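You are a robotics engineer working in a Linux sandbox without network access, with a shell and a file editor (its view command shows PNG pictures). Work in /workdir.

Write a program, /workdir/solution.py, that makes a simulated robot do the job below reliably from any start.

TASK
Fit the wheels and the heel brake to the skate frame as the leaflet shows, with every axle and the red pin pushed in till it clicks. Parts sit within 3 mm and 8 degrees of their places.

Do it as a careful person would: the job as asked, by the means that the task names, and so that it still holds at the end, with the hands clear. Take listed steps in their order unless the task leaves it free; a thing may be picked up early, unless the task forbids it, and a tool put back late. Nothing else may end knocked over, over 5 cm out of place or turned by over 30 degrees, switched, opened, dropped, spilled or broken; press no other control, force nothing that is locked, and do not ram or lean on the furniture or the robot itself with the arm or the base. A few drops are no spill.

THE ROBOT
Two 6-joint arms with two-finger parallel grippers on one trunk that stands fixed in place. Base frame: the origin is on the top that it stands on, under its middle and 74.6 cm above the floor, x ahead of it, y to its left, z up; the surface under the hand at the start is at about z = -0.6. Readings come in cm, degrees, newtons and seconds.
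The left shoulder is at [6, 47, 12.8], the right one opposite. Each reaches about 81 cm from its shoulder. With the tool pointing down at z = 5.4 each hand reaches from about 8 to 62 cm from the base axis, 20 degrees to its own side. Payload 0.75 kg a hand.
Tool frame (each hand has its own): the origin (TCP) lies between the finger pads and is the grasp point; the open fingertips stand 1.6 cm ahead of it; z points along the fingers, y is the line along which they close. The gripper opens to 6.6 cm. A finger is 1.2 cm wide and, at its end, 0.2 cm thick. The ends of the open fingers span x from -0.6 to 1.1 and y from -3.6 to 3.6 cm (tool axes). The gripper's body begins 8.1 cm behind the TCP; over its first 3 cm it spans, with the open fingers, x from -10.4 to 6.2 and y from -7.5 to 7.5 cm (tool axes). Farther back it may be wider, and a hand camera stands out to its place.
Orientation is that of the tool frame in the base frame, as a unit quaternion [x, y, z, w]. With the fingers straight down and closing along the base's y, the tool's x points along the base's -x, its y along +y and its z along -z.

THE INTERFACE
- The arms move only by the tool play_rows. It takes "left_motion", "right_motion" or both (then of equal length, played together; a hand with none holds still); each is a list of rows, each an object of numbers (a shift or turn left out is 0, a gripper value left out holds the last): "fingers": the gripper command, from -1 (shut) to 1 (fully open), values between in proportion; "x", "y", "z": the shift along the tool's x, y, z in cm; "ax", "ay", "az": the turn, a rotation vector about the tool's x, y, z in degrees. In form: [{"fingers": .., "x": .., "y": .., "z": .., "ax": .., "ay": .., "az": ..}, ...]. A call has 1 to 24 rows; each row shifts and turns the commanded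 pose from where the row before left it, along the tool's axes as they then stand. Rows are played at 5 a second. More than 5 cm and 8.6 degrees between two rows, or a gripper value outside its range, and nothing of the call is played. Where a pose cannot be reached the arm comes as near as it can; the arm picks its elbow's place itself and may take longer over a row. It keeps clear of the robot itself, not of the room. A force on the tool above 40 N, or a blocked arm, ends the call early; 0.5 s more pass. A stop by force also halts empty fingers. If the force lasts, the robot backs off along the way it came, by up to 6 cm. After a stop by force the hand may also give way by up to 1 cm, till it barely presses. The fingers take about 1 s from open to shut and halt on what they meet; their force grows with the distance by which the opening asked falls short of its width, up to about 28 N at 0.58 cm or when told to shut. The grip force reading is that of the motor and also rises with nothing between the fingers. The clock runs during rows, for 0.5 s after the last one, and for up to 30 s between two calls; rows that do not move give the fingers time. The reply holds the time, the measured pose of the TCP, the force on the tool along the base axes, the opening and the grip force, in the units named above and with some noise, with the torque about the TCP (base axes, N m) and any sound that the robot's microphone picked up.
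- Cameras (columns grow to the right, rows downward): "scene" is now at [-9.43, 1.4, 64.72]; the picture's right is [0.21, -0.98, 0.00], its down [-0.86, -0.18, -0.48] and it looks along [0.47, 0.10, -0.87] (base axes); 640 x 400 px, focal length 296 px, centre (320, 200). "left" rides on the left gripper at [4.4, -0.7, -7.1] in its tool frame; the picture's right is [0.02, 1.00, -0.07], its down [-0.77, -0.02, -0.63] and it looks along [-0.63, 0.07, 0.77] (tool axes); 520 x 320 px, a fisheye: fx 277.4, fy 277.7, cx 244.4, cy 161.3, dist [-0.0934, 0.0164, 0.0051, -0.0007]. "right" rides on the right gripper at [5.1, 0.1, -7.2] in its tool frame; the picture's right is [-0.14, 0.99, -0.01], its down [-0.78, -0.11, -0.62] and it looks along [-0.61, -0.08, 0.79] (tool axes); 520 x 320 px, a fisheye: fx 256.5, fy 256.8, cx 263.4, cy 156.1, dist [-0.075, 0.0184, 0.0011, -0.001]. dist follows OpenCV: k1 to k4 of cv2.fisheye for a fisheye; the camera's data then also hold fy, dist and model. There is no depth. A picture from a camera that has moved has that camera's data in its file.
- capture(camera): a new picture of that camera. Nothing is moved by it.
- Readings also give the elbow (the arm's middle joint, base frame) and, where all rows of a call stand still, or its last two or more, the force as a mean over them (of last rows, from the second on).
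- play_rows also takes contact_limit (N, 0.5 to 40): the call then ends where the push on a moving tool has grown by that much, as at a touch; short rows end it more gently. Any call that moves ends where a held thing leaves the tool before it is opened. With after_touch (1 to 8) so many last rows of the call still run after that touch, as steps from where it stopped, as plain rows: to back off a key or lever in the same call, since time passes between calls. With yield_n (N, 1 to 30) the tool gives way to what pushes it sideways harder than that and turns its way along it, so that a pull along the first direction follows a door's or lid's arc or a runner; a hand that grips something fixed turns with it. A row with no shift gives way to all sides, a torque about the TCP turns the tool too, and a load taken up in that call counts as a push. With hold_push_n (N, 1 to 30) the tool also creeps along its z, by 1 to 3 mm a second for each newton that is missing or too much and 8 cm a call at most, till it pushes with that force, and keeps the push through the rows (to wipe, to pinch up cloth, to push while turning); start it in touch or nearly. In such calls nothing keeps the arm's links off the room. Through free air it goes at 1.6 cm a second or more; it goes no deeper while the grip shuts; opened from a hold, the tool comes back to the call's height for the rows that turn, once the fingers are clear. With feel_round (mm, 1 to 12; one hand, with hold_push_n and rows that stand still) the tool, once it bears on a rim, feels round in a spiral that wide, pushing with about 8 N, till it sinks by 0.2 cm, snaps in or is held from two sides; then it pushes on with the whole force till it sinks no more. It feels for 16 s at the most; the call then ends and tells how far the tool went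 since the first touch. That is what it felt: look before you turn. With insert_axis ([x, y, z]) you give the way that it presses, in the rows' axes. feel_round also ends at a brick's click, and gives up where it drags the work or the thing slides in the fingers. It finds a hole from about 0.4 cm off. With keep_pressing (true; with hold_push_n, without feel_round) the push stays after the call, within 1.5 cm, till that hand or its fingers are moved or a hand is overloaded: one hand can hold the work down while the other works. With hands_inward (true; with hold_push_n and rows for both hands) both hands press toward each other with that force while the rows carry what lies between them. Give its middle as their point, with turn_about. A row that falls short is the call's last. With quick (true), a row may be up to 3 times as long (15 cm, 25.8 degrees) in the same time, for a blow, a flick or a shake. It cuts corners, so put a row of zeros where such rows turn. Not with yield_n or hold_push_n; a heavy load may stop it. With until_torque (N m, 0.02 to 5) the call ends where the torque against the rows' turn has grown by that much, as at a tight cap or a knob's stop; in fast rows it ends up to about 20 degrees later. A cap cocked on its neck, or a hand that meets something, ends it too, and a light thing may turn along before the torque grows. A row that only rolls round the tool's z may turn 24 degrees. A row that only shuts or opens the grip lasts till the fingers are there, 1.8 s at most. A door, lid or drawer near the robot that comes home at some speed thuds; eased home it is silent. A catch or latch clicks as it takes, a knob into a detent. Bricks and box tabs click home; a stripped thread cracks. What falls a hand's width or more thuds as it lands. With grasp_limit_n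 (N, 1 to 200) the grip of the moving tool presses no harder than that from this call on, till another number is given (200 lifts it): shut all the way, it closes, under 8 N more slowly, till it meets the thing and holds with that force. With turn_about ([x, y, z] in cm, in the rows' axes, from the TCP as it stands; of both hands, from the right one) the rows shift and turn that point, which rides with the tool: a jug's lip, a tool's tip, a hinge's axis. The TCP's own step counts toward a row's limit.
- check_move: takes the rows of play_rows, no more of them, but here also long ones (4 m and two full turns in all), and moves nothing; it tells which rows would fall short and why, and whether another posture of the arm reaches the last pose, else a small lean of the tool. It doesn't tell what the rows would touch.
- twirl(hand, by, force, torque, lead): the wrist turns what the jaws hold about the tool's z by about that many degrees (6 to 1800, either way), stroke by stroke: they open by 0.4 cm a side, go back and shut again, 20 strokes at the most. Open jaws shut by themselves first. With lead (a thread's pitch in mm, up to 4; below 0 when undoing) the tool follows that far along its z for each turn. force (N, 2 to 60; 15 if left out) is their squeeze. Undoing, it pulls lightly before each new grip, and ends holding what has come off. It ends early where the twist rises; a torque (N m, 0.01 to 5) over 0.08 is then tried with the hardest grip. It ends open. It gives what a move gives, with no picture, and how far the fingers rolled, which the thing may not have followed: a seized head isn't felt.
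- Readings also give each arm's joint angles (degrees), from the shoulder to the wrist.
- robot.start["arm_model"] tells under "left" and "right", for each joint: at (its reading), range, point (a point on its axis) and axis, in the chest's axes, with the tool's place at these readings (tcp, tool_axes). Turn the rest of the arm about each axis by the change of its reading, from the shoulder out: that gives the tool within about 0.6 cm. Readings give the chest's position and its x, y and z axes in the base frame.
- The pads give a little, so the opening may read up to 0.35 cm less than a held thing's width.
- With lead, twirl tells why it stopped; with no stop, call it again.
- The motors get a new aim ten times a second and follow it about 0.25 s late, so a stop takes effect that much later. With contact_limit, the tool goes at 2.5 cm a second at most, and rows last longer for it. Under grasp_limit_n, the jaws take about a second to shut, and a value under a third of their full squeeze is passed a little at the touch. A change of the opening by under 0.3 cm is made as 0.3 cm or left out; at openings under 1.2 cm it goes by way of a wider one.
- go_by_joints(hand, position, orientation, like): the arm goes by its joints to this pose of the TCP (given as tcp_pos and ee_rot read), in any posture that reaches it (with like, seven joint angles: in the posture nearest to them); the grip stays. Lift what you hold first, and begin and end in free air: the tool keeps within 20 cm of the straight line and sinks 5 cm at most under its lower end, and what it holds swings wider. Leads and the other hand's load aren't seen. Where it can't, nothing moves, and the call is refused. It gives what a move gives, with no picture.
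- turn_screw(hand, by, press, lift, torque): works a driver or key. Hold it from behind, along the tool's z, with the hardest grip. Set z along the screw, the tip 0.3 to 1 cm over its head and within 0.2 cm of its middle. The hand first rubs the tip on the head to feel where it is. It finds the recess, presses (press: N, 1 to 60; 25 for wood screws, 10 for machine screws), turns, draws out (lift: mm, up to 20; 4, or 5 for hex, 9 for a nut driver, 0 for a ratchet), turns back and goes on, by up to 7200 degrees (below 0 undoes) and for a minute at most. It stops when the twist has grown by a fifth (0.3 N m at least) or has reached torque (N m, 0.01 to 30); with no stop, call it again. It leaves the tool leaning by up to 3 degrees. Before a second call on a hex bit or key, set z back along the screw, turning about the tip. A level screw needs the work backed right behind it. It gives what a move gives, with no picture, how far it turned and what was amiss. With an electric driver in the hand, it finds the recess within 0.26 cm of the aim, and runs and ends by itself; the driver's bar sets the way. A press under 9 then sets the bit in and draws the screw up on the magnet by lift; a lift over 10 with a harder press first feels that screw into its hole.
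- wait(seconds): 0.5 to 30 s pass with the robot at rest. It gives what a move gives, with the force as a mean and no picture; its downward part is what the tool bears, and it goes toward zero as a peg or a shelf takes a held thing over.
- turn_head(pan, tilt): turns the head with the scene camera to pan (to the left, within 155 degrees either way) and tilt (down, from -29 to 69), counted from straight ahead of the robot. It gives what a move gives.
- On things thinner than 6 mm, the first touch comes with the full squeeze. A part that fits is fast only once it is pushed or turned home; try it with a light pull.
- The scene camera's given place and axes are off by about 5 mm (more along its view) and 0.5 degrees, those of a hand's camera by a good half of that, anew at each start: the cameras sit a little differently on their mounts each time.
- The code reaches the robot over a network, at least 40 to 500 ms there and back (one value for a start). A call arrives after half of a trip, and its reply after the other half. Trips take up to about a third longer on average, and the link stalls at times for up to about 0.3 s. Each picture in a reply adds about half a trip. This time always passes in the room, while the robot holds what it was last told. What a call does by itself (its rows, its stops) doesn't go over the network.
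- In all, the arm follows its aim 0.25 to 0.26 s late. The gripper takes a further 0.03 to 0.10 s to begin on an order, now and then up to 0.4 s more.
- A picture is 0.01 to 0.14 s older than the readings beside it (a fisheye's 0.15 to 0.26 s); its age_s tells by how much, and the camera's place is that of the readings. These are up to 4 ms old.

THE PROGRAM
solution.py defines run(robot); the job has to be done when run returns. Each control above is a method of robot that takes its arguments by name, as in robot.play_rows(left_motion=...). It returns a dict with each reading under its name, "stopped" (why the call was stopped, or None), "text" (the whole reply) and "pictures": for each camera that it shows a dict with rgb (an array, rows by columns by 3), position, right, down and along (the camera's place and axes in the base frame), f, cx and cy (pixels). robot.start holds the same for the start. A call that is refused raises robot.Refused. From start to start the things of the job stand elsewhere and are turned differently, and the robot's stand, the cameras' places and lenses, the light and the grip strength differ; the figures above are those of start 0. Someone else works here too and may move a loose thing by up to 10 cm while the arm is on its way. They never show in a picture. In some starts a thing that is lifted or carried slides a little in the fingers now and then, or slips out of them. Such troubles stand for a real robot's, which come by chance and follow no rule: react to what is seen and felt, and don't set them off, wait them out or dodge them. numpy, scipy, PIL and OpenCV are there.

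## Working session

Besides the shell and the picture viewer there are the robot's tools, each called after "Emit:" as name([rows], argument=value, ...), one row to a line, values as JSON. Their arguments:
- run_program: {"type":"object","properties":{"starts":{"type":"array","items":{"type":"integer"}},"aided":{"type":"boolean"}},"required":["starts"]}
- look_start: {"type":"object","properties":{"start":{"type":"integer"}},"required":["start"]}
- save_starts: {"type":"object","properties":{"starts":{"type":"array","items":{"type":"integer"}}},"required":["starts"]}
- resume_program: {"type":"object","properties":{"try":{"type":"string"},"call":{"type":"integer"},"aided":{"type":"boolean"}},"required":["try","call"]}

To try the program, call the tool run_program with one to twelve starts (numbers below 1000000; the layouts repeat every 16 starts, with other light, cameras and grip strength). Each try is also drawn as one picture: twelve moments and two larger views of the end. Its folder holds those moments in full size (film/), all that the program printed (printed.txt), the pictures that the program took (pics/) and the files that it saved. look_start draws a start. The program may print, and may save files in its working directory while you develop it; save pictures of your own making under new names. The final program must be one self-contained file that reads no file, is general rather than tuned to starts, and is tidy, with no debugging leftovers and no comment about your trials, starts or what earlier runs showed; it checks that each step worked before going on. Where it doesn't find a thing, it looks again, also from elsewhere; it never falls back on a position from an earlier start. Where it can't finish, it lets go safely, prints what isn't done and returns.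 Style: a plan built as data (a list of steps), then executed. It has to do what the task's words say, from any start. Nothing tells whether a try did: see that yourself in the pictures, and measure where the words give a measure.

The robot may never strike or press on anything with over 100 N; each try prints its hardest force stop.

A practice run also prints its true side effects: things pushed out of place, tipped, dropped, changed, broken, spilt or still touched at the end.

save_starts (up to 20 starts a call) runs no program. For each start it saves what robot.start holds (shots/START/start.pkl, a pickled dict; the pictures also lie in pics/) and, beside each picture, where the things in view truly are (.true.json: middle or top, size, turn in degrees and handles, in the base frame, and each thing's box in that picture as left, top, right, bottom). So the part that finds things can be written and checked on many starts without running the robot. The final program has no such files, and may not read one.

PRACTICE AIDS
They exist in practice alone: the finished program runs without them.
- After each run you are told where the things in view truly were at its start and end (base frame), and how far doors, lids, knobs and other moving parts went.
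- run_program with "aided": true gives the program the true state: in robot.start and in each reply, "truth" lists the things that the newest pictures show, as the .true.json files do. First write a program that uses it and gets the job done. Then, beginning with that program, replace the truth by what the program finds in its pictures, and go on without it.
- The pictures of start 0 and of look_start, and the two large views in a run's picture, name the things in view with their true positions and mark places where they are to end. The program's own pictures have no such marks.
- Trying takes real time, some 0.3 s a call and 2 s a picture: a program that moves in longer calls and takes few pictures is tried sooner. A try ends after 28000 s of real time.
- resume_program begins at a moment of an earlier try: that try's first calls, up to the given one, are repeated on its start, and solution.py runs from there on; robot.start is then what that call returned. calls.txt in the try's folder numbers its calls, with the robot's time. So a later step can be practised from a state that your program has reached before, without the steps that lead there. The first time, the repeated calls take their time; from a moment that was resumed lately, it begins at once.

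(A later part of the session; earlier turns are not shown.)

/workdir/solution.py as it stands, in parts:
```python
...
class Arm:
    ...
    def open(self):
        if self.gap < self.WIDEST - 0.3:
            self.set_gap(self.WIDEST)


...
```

```bash
cd /workdir && cat dev/build.sh && wc -l src/*.py && diff -r src /tmp/src_044 | head -150
```

```text
#!/bin/sh
# build.sh [final]: joins src/*.py into solution.py (with the tracing hook unless final)
cd /workdir; if [ "$1" = final ]; then cat src/*.py > solution.py; else cat src/*.py dev/hook.py $1 > solution.py; fi; python -m py_compile solution.py
    85 src/a_geom.py
   184 src/b_shapes.py
   105 src/c_models.py
   254 src/d_vision.py
   239 src/e_things.py
   157 src/e_zlookout.py
   282 src/f_arm.py
    60 src/g_calibration.py
   284 src/h_bench.py
   460 src/i_job.py
  2110 total
diff -r src/c_models.py /tmp/src_044/c_models.py
42,47c42,46
< def pin_shape(head, shaft, length, colours):
<     end = -HEAD_LENGTH
<     knob = cone(end + 0.08, head, 0, head) + cone(end, head - 0.05, end + 0.08, head, (True, False))
<     button = cone(end - 0.09, 0.285, end, 0.285, (True, False)) + ring(end, 0.285, (-1, 1))
<     shank = cone(0, shaft, length - 0.35, shaft, (False, False)) + cone(length - 0.35, shaft, length, shaft / 2, (False, True))
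<     shape = knob.painted(colours) + (button + shank).painted(PALE | DARK)
---
> def pin_shape(head, bevel, shaft, length, colours):
>     knob = cone(bevel - HEAD_LENGTH, head, 0, head) + cone(-HEAD_LENGTH, head - bevel, bevel - HEAD_LENGTH, head, (True, False))
>     steel = cone(0, shaft, length - 0.35, shaft, (False, False)) + cone(length - 0.35, shaft, length, shaft / 2, (False, True))
>     button = ring(-HEAD_LENGTH - 0.1, 0.3, (-1, 0))
>     shape = knob.painted(colours) + steel.painted(PALE | DARK) + button
diff -r src/e_things.py /tmp/src_044/e_things.py
178c178
<     steadiness = 0.004
---
>     steadiness = 0.003
182,183c182,183
<     def __init__(self, name, colours, head, shaft, length):
<         super().__init__(name, pin_shape(head, shaft, length, colours))
---
>     def __init__(self, name, colours, head, bevel, shaft, length):
>         super().__init__(name, pin_shape(head, bevel, shaft, length, colours))
236,237c236,237
<     pins = [Pin("gold axle", GOLD | ORANGE, 0.78, 0.39, 4.12) for _ in range(3)]
<     pins += [Pin("black axle", DARK, 0.78, 0.39, 4.84), Pin("red pin", RED | ORANGE, 0.67, 0.27, 4.84)]
---
>     pins = [Pin("gold axle", GOLD | ORANGE, 0.78, 0.06, 0.39, 4.12) for _ in range(3)]
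>     pins += [Pin("black axle", DARK, 0.78, 0.06, 0.39, 4.84), Pin("red pin", RED | ORANGE, 0.67, 0.01, 0.27, 4.84)]
diff -r src/i_job.py /tmp/src_044/i_job.py
167,169c167
<         """Whether the part leans too much to go on; once it is in the mouth of its seat, that guides it."""
<         entered = self.outstanding() < self.part.tight[0] + 0.25
<         return angle_between(self.part.pose[:3, :3] @ self.part.way, self.way) > (11 if entered else 4)
---
>         return angle_between(self.part.pose[:3, :3] @ self.part.way, self.way) > 4
```

```bash
cd /workdir && dev/build.sh final && wc solution.py && grep -nE "open\(|pickle|truth|import |\.save|imwrite|TODO|debug|start [0-9]|trial|run 0" solution.py; python - <<'E'
import ast,re,collections
src=open('/workdir/solution.py').read()
t=ast.parse(src)
names=collections.Counter(re.findall(r'[A-Za-z_][A-Za-z_0-9]*',src))
for n in ast.walk(t):
    if isinstance(n,(ast.FunctionDef,ast.ClassDef)) and names[n.name]<2: print('unused def',n.name,n.lineno)
    if isinstance(n,ast.Assign):
        for tg in n.targets:
            for m in ast.walk(tg):
                if isinstance(m,ast.Name) and names[m.id]<2: print('unused var',m.id,n.lineno)
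                if isinstance(m,ast.Attribute) and names[m.attr]<2: print('unused attr',m.attr,n.lineno)
for f in ast.walk(t):
    if isinstance(f,ast.FunctionDef):
        st={m.id for m in ast.walk(f) if isinstance(m,ast.Name) and isinstance(m.ctx,ast.Store)}
        ld={m.id for m in ast.walk(f) if isinstance(m,ast.Name) and isinstance(m.ctx,ast.Load)}
        for v in st-ld:
            if v!='_': print('local unused',f.name,v)
        for a in f.args.args:
            if a.arg not in ld and a.arg!='self': print('arg unused',f.name,a.arg,f.lineno)
print(max(len(l) for l in src.splitlines()))
E
```

```text
  2110  11822 100407 solution.py
5:import itertools
6:from collections import namedtuple
7:from contextlib import suppress
8:from functools import cached_property
9:from operator import itemgetter
11:import cv2
12:import numpy as np
13:from scipy.optimize import linear_sum_assignment
14:from scipy.spatial import ConvexHull, cKDTree
15:from scipy.spatial.transform import Rotation
1302:    def open(self):
1524:        arm.open()
2022:        arm.open()
unused def __str__ 1659
arg unused marked view 704
arg unused marked frame 704
arg unused marked screen 704
arg unused marked screen 849
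131
```

```bash
cd /workdir && cat src/i_job.py
```

```text
# ---------------------------------------------------------------- the job

class Step:
    """One line of the leaflet: which part goes where on which thing, and the steps whose parts it has to pass through."""

    def __init__(self, part, where, onto, seat, through=()):
        self.part, self.where, self.onto, self.seat, self.through = part, where, onto, seat, through

    def __str__(self):
        return f"{self.part} {self.where}"


def make_plan():
    hub = {number: shift(0, y, AXLE_HEIGHT) for number, y in enumerate(AXLE_PLACES, 1)}
    wheels = {number: Step(f"{colour} wheel", f"into place {number}", "skate frame", hub[number])
              for number, colour in ((4, "white"), (3, "orange"), (2, "orange"), (1, "white"))}
    axles = [Step("gold axle", f"through wheel {number}", "skate frame", hub[number] @ shift(-FRAME_SIDE * X), [wheels[number]])
             for number in (1, 2, 3)]
    holder = Step("brake holder", "onto the heel", "skate frame", HOLDER_SEAT)
    heel_axle = Step("black axle", "through the holder and wheel 4", "skate frame", hub[4] @ shift(-HOLDER_SIDE * X),
                     [wheels[4], holder])
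    pad = Step("brake pad", "into the holder", "brake holder", shift(POCKET_FLOOR * Z))
    pin = Step("red pin", "through the holder and the pad", "brake holder", shift(-HOLDER_SIDE, 0, PIN_HEIGHT), [pad])
    return [*wheels.values(), *axles, holder, heel_axle, pad, pin]


class Hold:
    """One arm's grip on a part, with the target that it brings the part to and what the job costs from there."""

    HOVER = shift(1.5, 0, -6.5)
    LIFT = shift(4 * Z)
    CLEAR = shift(-3 * Z)
    GAP_TO_LEAVE = 0.8

    def __init__(self, bench, part, room, grip):
        self.bench, self.part, self.room, self.arm, self.grip = bench, part, room, room.arm, grip
        self.tools = np.array(part.twins) @ grip.pose
        self.cost, self.tries_left = np.inf, 0
        self.place = self.origin = self.target = None

    def handiest(self, frame, gap, poses):
        """The least cost of the tool's poses on the part, and which one has it."""
        self.room.gap = self.grip.width + gap
        return min(((self.room.cost(poses(frame @ tool)), tool) for tool in self.tools), key=itemgetter(0))

    def aim(self, cost, target, back):
        """Changes to this target if that costs less. The part comes to it from where the shift `back` leads."""
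        if cost + 1 < self.cost:
            extra, place = self.handiest(target, self.GAP_TO_LEAVE, lambda tool: [tool, back @ tool, tool @ self.CLEAR])
            if cost + extra < self.cost:
                self.cost, self.target, self.place = cost + extra, target, place

    def pick(self, frame):
        return self.handiest(frame, self.grip.spare, lambda tool: [tool, tool @ self.HOVER, self.LIFT @ tool])

    def cost_from(self, frame):
        return self.cost + self.grip.cost + self.pick(frame)[0] if self.cost < np.inf else np.inf

    def grasp(self):
        bench, arm, part = self.bench, self.arm, self.part
        _, pick = self.pick(part.pose)
        bench.withdraw(arm)
        arm.set_gap(self.grip.width + self.grip.spare)
        bench.go(arm, part.pose @ pick @ self.HOVER)
        for back, within in ((2.8, 0.2), (0, 0.12), (0, 0.1)):
            before = part.pose
            bench.locate(part, arm.look())
            change = difference(part.pose, before)
            if norm(change[:3]) > 0.4 + 0.5 * back or norm(change[3:]) > 10:
                raise Trouble(f"the {part.name} has moved")
            arm.settle(part.pose @ pick @ shift(-back * Z), within)
        if self.grip.sink is not None:
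            arm.bear_on(part.pose @ pick, (part.pose @ pick @ inv(self.grip.pose))[:3, :3] @ self.grip.sink)
        slip = difference(inv(arm.pose) @ part.pose @ pick, SAME) * [1, 0, 1, 0, 1, 0]
        arm.set_gap(0)
        if abs(arm.gap + 0.15 - self.grip.width) > 0.45:
            part.lose()
            raise arm.mishap(f"the fingers missed the {part.name}")
        bearer, part.bearer, part.local = part.bearer, arm, moved(SAME, slip) @ inv(self.place)
        if isinstance(part, Wheel) and isinstance(bearer, Stand) and bearer.contents:
            self.draw_out(bearer)
        self.origin = arm.pose, part.pose, bearer
        arm.slide(self.LIFT @ arm.pose, 0.6, ORIGIN)
        self.check(arm.look())

    def draw_out(self, rack):
        """Draws the rack a little way by this wheel, if another stands too near the arm's foot to be taken."""
        arm, before = self.arm, self.arm.pose
        nearest = min(((wheel.middle - arm.chain.shoulder) * (X + Y) for wheel in rack.contents), key=norm)
        if norm(nearest) < 15:
            arm.slide(shift(min(16 - norm(nearest), 3) * unit(nearest) + 0.15 * Z) @ before, 0.3, ORIGIN)
            rack.put(shift(difference(arm.pose, before)[:3] * (X + Y)) @ rack.pose)

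    @property
    def empty(self):
        return self.arm.gap < self.grip.width - 0.7

    def check(self, view):
        """Sees how the part sits in the fingers."""
        arm, part = self.arm, self.part
        if self.empty:
            raise Trouble(f"the {part.name} slipped out of the fingers")
        firm, slid = (view.fit(part.shape, part.pose, leeway(arm.pose @ shift(FINGERTIP), *play), self.bench.screen(part))
                      for play in (((0.08, 0.03, 0.08), (0.7, 0.8, 0.7)), ((0.4, 0.03, 0.4), (3, 10, 3))))
        fit = slid if slid.merit > firm.merit + part.steadiness * (9.5 + norm(difference(slid.pose, firm.pose)[3:])) else firm
        if fit.share > 0.45:
            part.put(fit.pose)

    def let_go(self, frame, bearer):
        self.part.put(frame, bearer)
        self.arm.set_gap(self.grip.width + self.GAP_TO_LEAVE)
        self.arm.slide(self.arm.pose @ self.CLEAR, 0.8, ORIGIN)

    def set_down(self, frame, bearer):
        """Lowers the part to a pose, or as near to it as the hand has room for, and lets go."""
        arm, part = self.arm, self.part
        self.bench.go(arm, self.LIFT @ frame @ inv(part.local))
        self.check(arm.look())
        room = self.bench.room(arm, without=part)
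        tools = [shift(height * Z) @ frame @ inv(part.local) for height in np.linspace(0, 2.2, 12)]
        lowest = next((tool for tool in tools if room.clearance(arm.chain.angles(tool)) > 0.1), tools[-1])
        arm.settle(tools[-1], 0.15)
        arm.slide(lowest, 0.2, -Z)
        part.seen_close = False
        self.let_go(frame, bearer)

    def put_back(self):
        """Lays the part down as it lay; if it has turned too far for that, the hand stands as it stood."""
        part, (tool, frame, bearer) = self.part, self.origin
        if self.room.cost([shift(Z) @ frame @ inv(part.local)]) == np.inf:
            frame = part.lying(tool @ part.local, part.height(frame, 0))
        self.set_down(frame, bearer)


class Fitter:
    """Carries out one step of the plan."""

    TRIES = 9
    TOLERANCE = (0.3, 8)
    STOPOVER_COST = 30
    PINCHABLE = 0.3

    def __init__(self, bench, step, earlier):
        self.bench, self.step, self.earlier = bench, step, earlier
        self.base = next(thing for thing in bench.things if thing.name == step.onto)
        self.parts = [part for part in bench.parts if part.name == step.part and part.bearer is not self.base]
        self.hold, self.clicks_before = None, np.inf

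    @property
    def part(self):
        return self.parts[0]

    @property
    def held(self):
        return isinstance(self.part.bearer, Arm)

    @property
    def clicked(self):
        return self.bench.link.clicks > self.clicks_before

    @property
    def seated(self):
        return all(self.misfit() < self.TOLERANCE)

    @property
    def askew(self):
        """Whether the part leans too much to go on; once it is in the mouth of its seat, that guides it."""
        entered = self.outstanding() < self.part.tight[0] + 0.25
        return angle_between(self.part.pose[:3, :3] @ self.part.way, self.way) > (11 if entered else 4)

    @property
    def way(self):
        return self.seat()[:3, :3] @ self.part.way

    def seat(self, distance=0):
        """The part's pose at this distance before its seat."""
        return self.base.pose @ self.step.seat @ shift(-distance * self.part.way)

    def goal(self, distance):
        return self.seat(distance) @ inv(self.part.local)

    def outstanding(self):
        return difference(self.seat(), self.part.pose)[:3] @ self.way

    def misfit(self):
        """How far the part is from its seat, in cm and in degrees."""
        middle = shift(self.part.shape.middle)
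        misses = [difference(self.part.pose @ twin @ middle, self.seat() @ middle) for twin in self.part.twins]
        return norm(np.reshape(misses, (-1, 2, 3)), axis=2).min(axis=0)

    def stopovers(self):
        """Where the part can be laid down for a new grip: a cost, the pose to let go at, the pose that it rests in."""
        bench, part = self.bench, self.part
        spots = grid(range(14, 50, 3), range(-36, 37, 3), bench.level + 1)
        spots = spots[(bench.others(part) + bench.body).distance(spots) > 2 * part.shape.size]
        spots = spots[np.argsort(norm(spots - self.seat()[:3, 3], axis=1))]
        for spot, posture, yaw in itertools.product(spots[distinct(spots, 12, 5)], part.postures, range(0, 360, 45)):
            rest = part.lying(standing(spot, yaw) @ posture @ shift(-part.shape.middle), bench.level)
            yield carry(rest, part.shape.middle)[2] - bench.level, rest, rest
        if isinstance(part, Wheel):
            rivals = join(other.shape.bulk().at(other.pose) for other in bench.parts if other.found and other is not part)
            for nest, height in itertools.product(part.nest_poses(), (0.3, 1.9, 2.3)):
                if rivals.distance(carry(nest, part.shape.skin[0])).min() > 0.1:
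                    yield 2 * height, shift(height * Z) @ nest, nest

    def choose(self):
        """The first hold of the handiest way to the seat, searched backwards from there over the stopovers."""
        rooms = [(part, self.bench.room(arm, without=part)) for part in self.parts for arm in self.bench.arms]
        holds = [Hold(self.bench, part, room, grip) for part, room in rooms for grip in part.grips]
        for hold in holds:
            hold.aim(0, self.seat(), shift(-self.part.free[0] * self.way))
        for stops in range(1, 5):
            cost, best = min(((hold.cost_from(hold.part.pose), hold) for hold in holds), key=itemgetter(0))
            if cost < (stops + 0.5) * self.STOPOVER_COST:
                return best
            targets = [(self.STOPOVER_COST + extra + min(hold.cost_from(rest) for hold in holds if hold.part is self.part), target)
                       for extra, target, rest in self.stopovers()]
            for (cost, target), hold in itertools.product(sorted(targets, key=itemgetter(0)), holds):
                hold.aim(cost, target, Hold.LIFT)
        self.part.unit.seen_close = False
        raise Trouble(f"no hand can take the {self.part.name} to its place")

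    def fetch(self):
        """Takes the part up; where no grip suits the seat too, it is first laid down better."""
        for _ in range(5):
            if not self.part.unit.seen_close:
                self.bench.seek(self.part.unit)
            if self.seated:
                return self.part.put(self.part.pose, self.base)
            self.hold = hold = self.choose()
            self.parts, hold.tries_left = [hold.part], 2 if np.allclose(hold.target, self.seat()) else 0
            hold.grasp()
            if hold.tries_left:
                return
            hold.set_down(hold.target, self.bench.calibration)
        raise Trouble(f"the {self.part.name} doesn't come to lie handily")

    def watch(self):
        view = self.hold.arm.look()
        self.bench.see_frame(self.hold.arm, view)
        if self.base is not self.bench.frame:
            self.bench.refit(self.base, view, 0.04, 0.25)
        self.hold.check(view)

    def feel_round(self, reach):
        """Circles outward and back, bearing lightly on what is in the way."""
        arm = self.hold.arm
        middle = self.goal(self.outstanding() - 0.1)
        across = np.linalg.svd([self.way])[2][1:]
        radii = reach * np.interp(np.arange(44), (0, 24, 38, 43), (0.2, 1, 0.5, 0))
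        phases = np.radians(40) * np.arange(44)
        offsets = (radii * [np.cos(phases), np.sin(phases)]).T @ across
        arm.follow([arm.chain.angles(shift(offset) @ middle) for offset in offsets], 1.5 * self.way)

    def enter(self):
        """Brings the part to the mouth of its seat; where it lands beside that, it is aimed anew against the miss."""
        arm, part, aim = self.hold.arm, self.part, ORIGIN
        for _ in range(4):
            arm.settle(self.goal(part.free[1]), 0.07, self.way)
            arm.slide(shift(aim) @ self.goal(part.tight[0]), 0.25, ORIGIN)
            self.watch()
            miss = difference(self.seat(self.outstanding()), part.pose)[:3]
            if self.outstanding() < part.tight[0] + 0.35 or norm(miss) < 0.13:
                return
            aim = 0.7 * aim + 0.5 * miss

    def advance(self, distance):
        """Moves the part on through a tight place, feeling for it where the part sits up."""
        attempts = [(0, 0), (0, 1.5), (0.12, 1.5), (0, 3), (0.22, 1.5), (0.32, 1.5), (0.45, 3)]
        while self.outstanding() > distance + 0.25 or self.askew:
            if not attempts:
                raise self.hold.arm.mishap(f"the {self.part.name} doesn't go in")
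            reach, force = attempts.pop(0)
            if self.askew:
                self.enter()
            if reach:
                self.feel_round(reach)
            self.hold.arm.slide(self.goal(distance), 0.25, force * self.way)
            self.watch()

    def push(self, arm, home, short, hardest):
        """Pushes the tool towards a pose till it is that short of it or the part clicks; harder where it stalls."""
        force, left, lasting = 0, difference(home, arm.pose)[:3] @ self.way, arm.strength(home, self.way)
        while left > short and force <= min(hardest, lasting + (13 if left > self.PINCHABLE else 4)) and not self.clicked:
            stride = 0.5 if force < 5 else 0.25
            arm.slide(shift((stride - left) * self.way) @ home, 0.25, min(force, lasting) * self.way)
            if force > lasting + 1 and not self.clicked:
                with suppress(Trouble):
                    arm.surge(self.way, force - lasting)
            before, left = left, difference(home, arm.pose)[:3] @ self.way
            force += 2.5 * (before - left < 0.6 * stride)
        arm.slide(arm.pose, force=ORIGIN)

    def drive_in(self):
        """Pushes a held pin in as hard as the grip allows, and at least so far that it can't tip out again."""
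        for reach in (0, 0.12, 0.22):
            if reach:
                self.feel_round(reach)
            self.push(self.hold.arm, self.goal(0), 0.8, 10)
            self.watch()
            if self.outstanding() < self.part.tight[-1] - 0.35:
                return
        raise self.hold.arm.mishap(f"the {self.part.name} jams")

    def insert(self):
        arm, part = self.hold.arm, self.part
        self.hold.tries_left -= 1
        self.bench.go(arm, self.goal(part.free[0]))
        self.watch()
        arm.settle(self.goal(part.free[1]), 0.15, self.way)
        self.watch()
        self.clicks_before = self.bench.link.clicks
        self.enter()
        for distance in part.tight:
            self.advance(distance)
        if part.clicks:
            self.drive_in()
        self.hold.let_go(self.seat(self.outstanding() * part.clicks), self.base)
        self.inspect(arm)

    def bare_hand(self, tools, gap, approach):
        """The arm that is better placed to bear on the pin, and the handiest of these tool poses for it."""
        options = []
        for arm in self.bench.arms:
            room = self.bench.room(arm, gap, self.part)
            for tool in tools:
                poses = [self.seat() @ approach(tool), self.seat() @ tool]
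                options.append((room.cost(poses) - min(arm.strength(poses[1], self.way), 30), arm, tool))
        cost, arm, tool = min(options, key=itemgetter(0))
        if cost == np.inf:
            raise Trouble(f"no hand can bear on the {self.part.name}")
        return arm, tool

    def press_home(self):
        """Presses on a pin's head with shut fingers."""
        bench, out = self.bench, self.outstanding()
        arm, press = self.bare_hand(self.part.presses, 0, lambda tool: shift(-(out + 1.5) * X) @ tool)
        bench.go(arm, self.seat(out + 1.5) @ press)
        bench.see_frame(arm, arm.look())
        arm.set_gap(0)
        arm.settle(self.seat(out + 0.5) @ press, 0.15, self.way)
        with suppress(Trouble):
            self.push(arm, self.seat() @ press, -0.5, 30)
        arm.slide(self.seat(out + 1.5) @ press, 0.6, ORIGIN)
        self.inspect(arm)

    def pinch_home(self):
        """Squeezes a pin's head towards the far wall, as the fingers are stronger than an arm that reaches across.

        A head that they feel flush with the near wall is past its click.
        """
        bench, above = self.bench, shift(-5 * Z)
        arm, pinch = self.bare_hand(self.part.pinches, Arm.WIDEST, lambda tool: tool @ above)
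        arm.set_gap(arm.WIDEST)
        bench.go(arm, self.seat() @ pinch @ above)
        for within in (0.15, 0.07):
            bench.see_frame(arm, arm.look())
            arm.settle(self.seat(0.08) @ pinch @ shift(-1.1 * Z), within, Z)
        for _ in range(2):
            arm.slide(self.seat(0.08) @ pinch, 0.25, ORIGIN)
        arm.set_gap(0)
        if -0.22 < arm.gap - HEAD_LENGTH + 2 * self.step.seat[0, 3] < 0.01:
            self.clicks_before = -np.inf
        arm.set_gap(arm.WIDEST)
        arm.slide(arm.pose @ above, 0.8, ORIGIN)
        self.inspect(arm)

    def inspect(self, arm):
        """Sees how the part sits once the hand is clear of it: from there, else from elsewhere."""
        bench, part, seen = self.bench, self.part, False
        bench.withdraw(arm)
        arm.open()
        for sight in (None, (0.5, 0, -1), (1, 0.7, -1.5), (1, -0.7, -1.5)):
            view = bench.look_at(part, part.middle, [bench.frame.pose[:3, :3] @ sight]) if sight else arm.look()
            bench.see_frame(view.arm, view)
            guesses = [self.seat(distance) for distance in np.arange(0, 3.3, 0.4)] if part.clicks else None
            seen |= bench.refit(part, view, (0.2, 0.12, 0.12) if part.clicks else 0.2, 2, guesses)
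            if seen and (self.seated or part.clicks and not self.clicked):
                return
        if not seen and self.clicked:
            part.put(self.seat())
        elif not seen:
            part.lose()
            raise Trouble(f"the {part.name} is not in its place")

    def verify(self):
        if self.part.clicks and not (self.clicked and self.seated):
            self.clicks_before = self.bench.link.clicks
            raise Trouble(f"the {self.part.name} hasn't clicked home")
        if not self.seated:
            self.part.put(self.part.pose, self.bench.calibration)
            self.part.seen_close = True
            raise Trouble(f"the {self.part.name} doesn't sit right")

    def back_off(self):
        """Brings the hand at work out into free air, with the part if it still holds it."""
        bench = self.bench
        if self.held and self.hold.empty:
            self.part.lose()
        for arm in bench.arms:
            with suppress(Trouble):
                if self.part.bearer is arm:
                    if self.misfit()[0] < self.part.free[1]:
                        arm.slide(self.goal(self.part.free[0]), 0.4, ORIGIN)
                elif not arm.parked:
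                    arm.set_gap(arm.gap + Hold.GAP_TO_LEAVE)
                    arm.slide(arm.pose @ Hold.CLEAR, 0.8, ORIGIN)

    def give_up(self):
        if self.held:
            with suppress(Trouble):
                self.hold.put_back()

    def make_sure(self):
        """Looks at the fitted part again, and fits it anew if it has shifted."""
        with suppress(Trouble):
            self.inspect(self.bench.look_at(self.part, self.part.middle).arm)
        self.carry_out()

    def carry_out(self):
        """Goes on from wherever the part is, till it sits."""
        for tries_left in reversed(range(self.TRIES)):
            try:
                if self.held and not self.hold.tries_left:
                    self.hold.put_back()
                    for fitter in self.earlier:
                        fitter.make_sure()
                if not self.held and self.part.bearer is not self.base:
                    self.fetch()
                if self.held:
                    self.insert()
                if self.part.clicks and not self.clicked:
                    self.press_home()
                    if not self.clicked and self.outstanding() < self.PINCHABLE:
                        self.pinch_home()
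                return self.verify()
            except Trouble as trouble:
                self.back_off()
                if isinstance(trouble, Hopeless) or not tries_left:
                    self.give_up()
                    raise
                print(f"{self.step}: {trouble}; trying again")


def run(robot):
    bench, plan, done = Bench(robot), make_plan(), {}
    try:
        bench.survey()
        for arm in reversed(bench.arms):
            bench.calibrate(arm)
        for step in plan:
            fitter = Fitter(bench, step, [done[earlier] for earlier in step.through])
            fitter.carry_out()
            done[step] = fitter
            print("Done:", step)
    except Trouble as trouble:
        print(f"Stopped: {trouble}. Not done:", "; ".join(str(step) for step in plan if step not in done))
    for arm in bench.arms:
        with suppress(Trouble):
            bench.park(arm)
```

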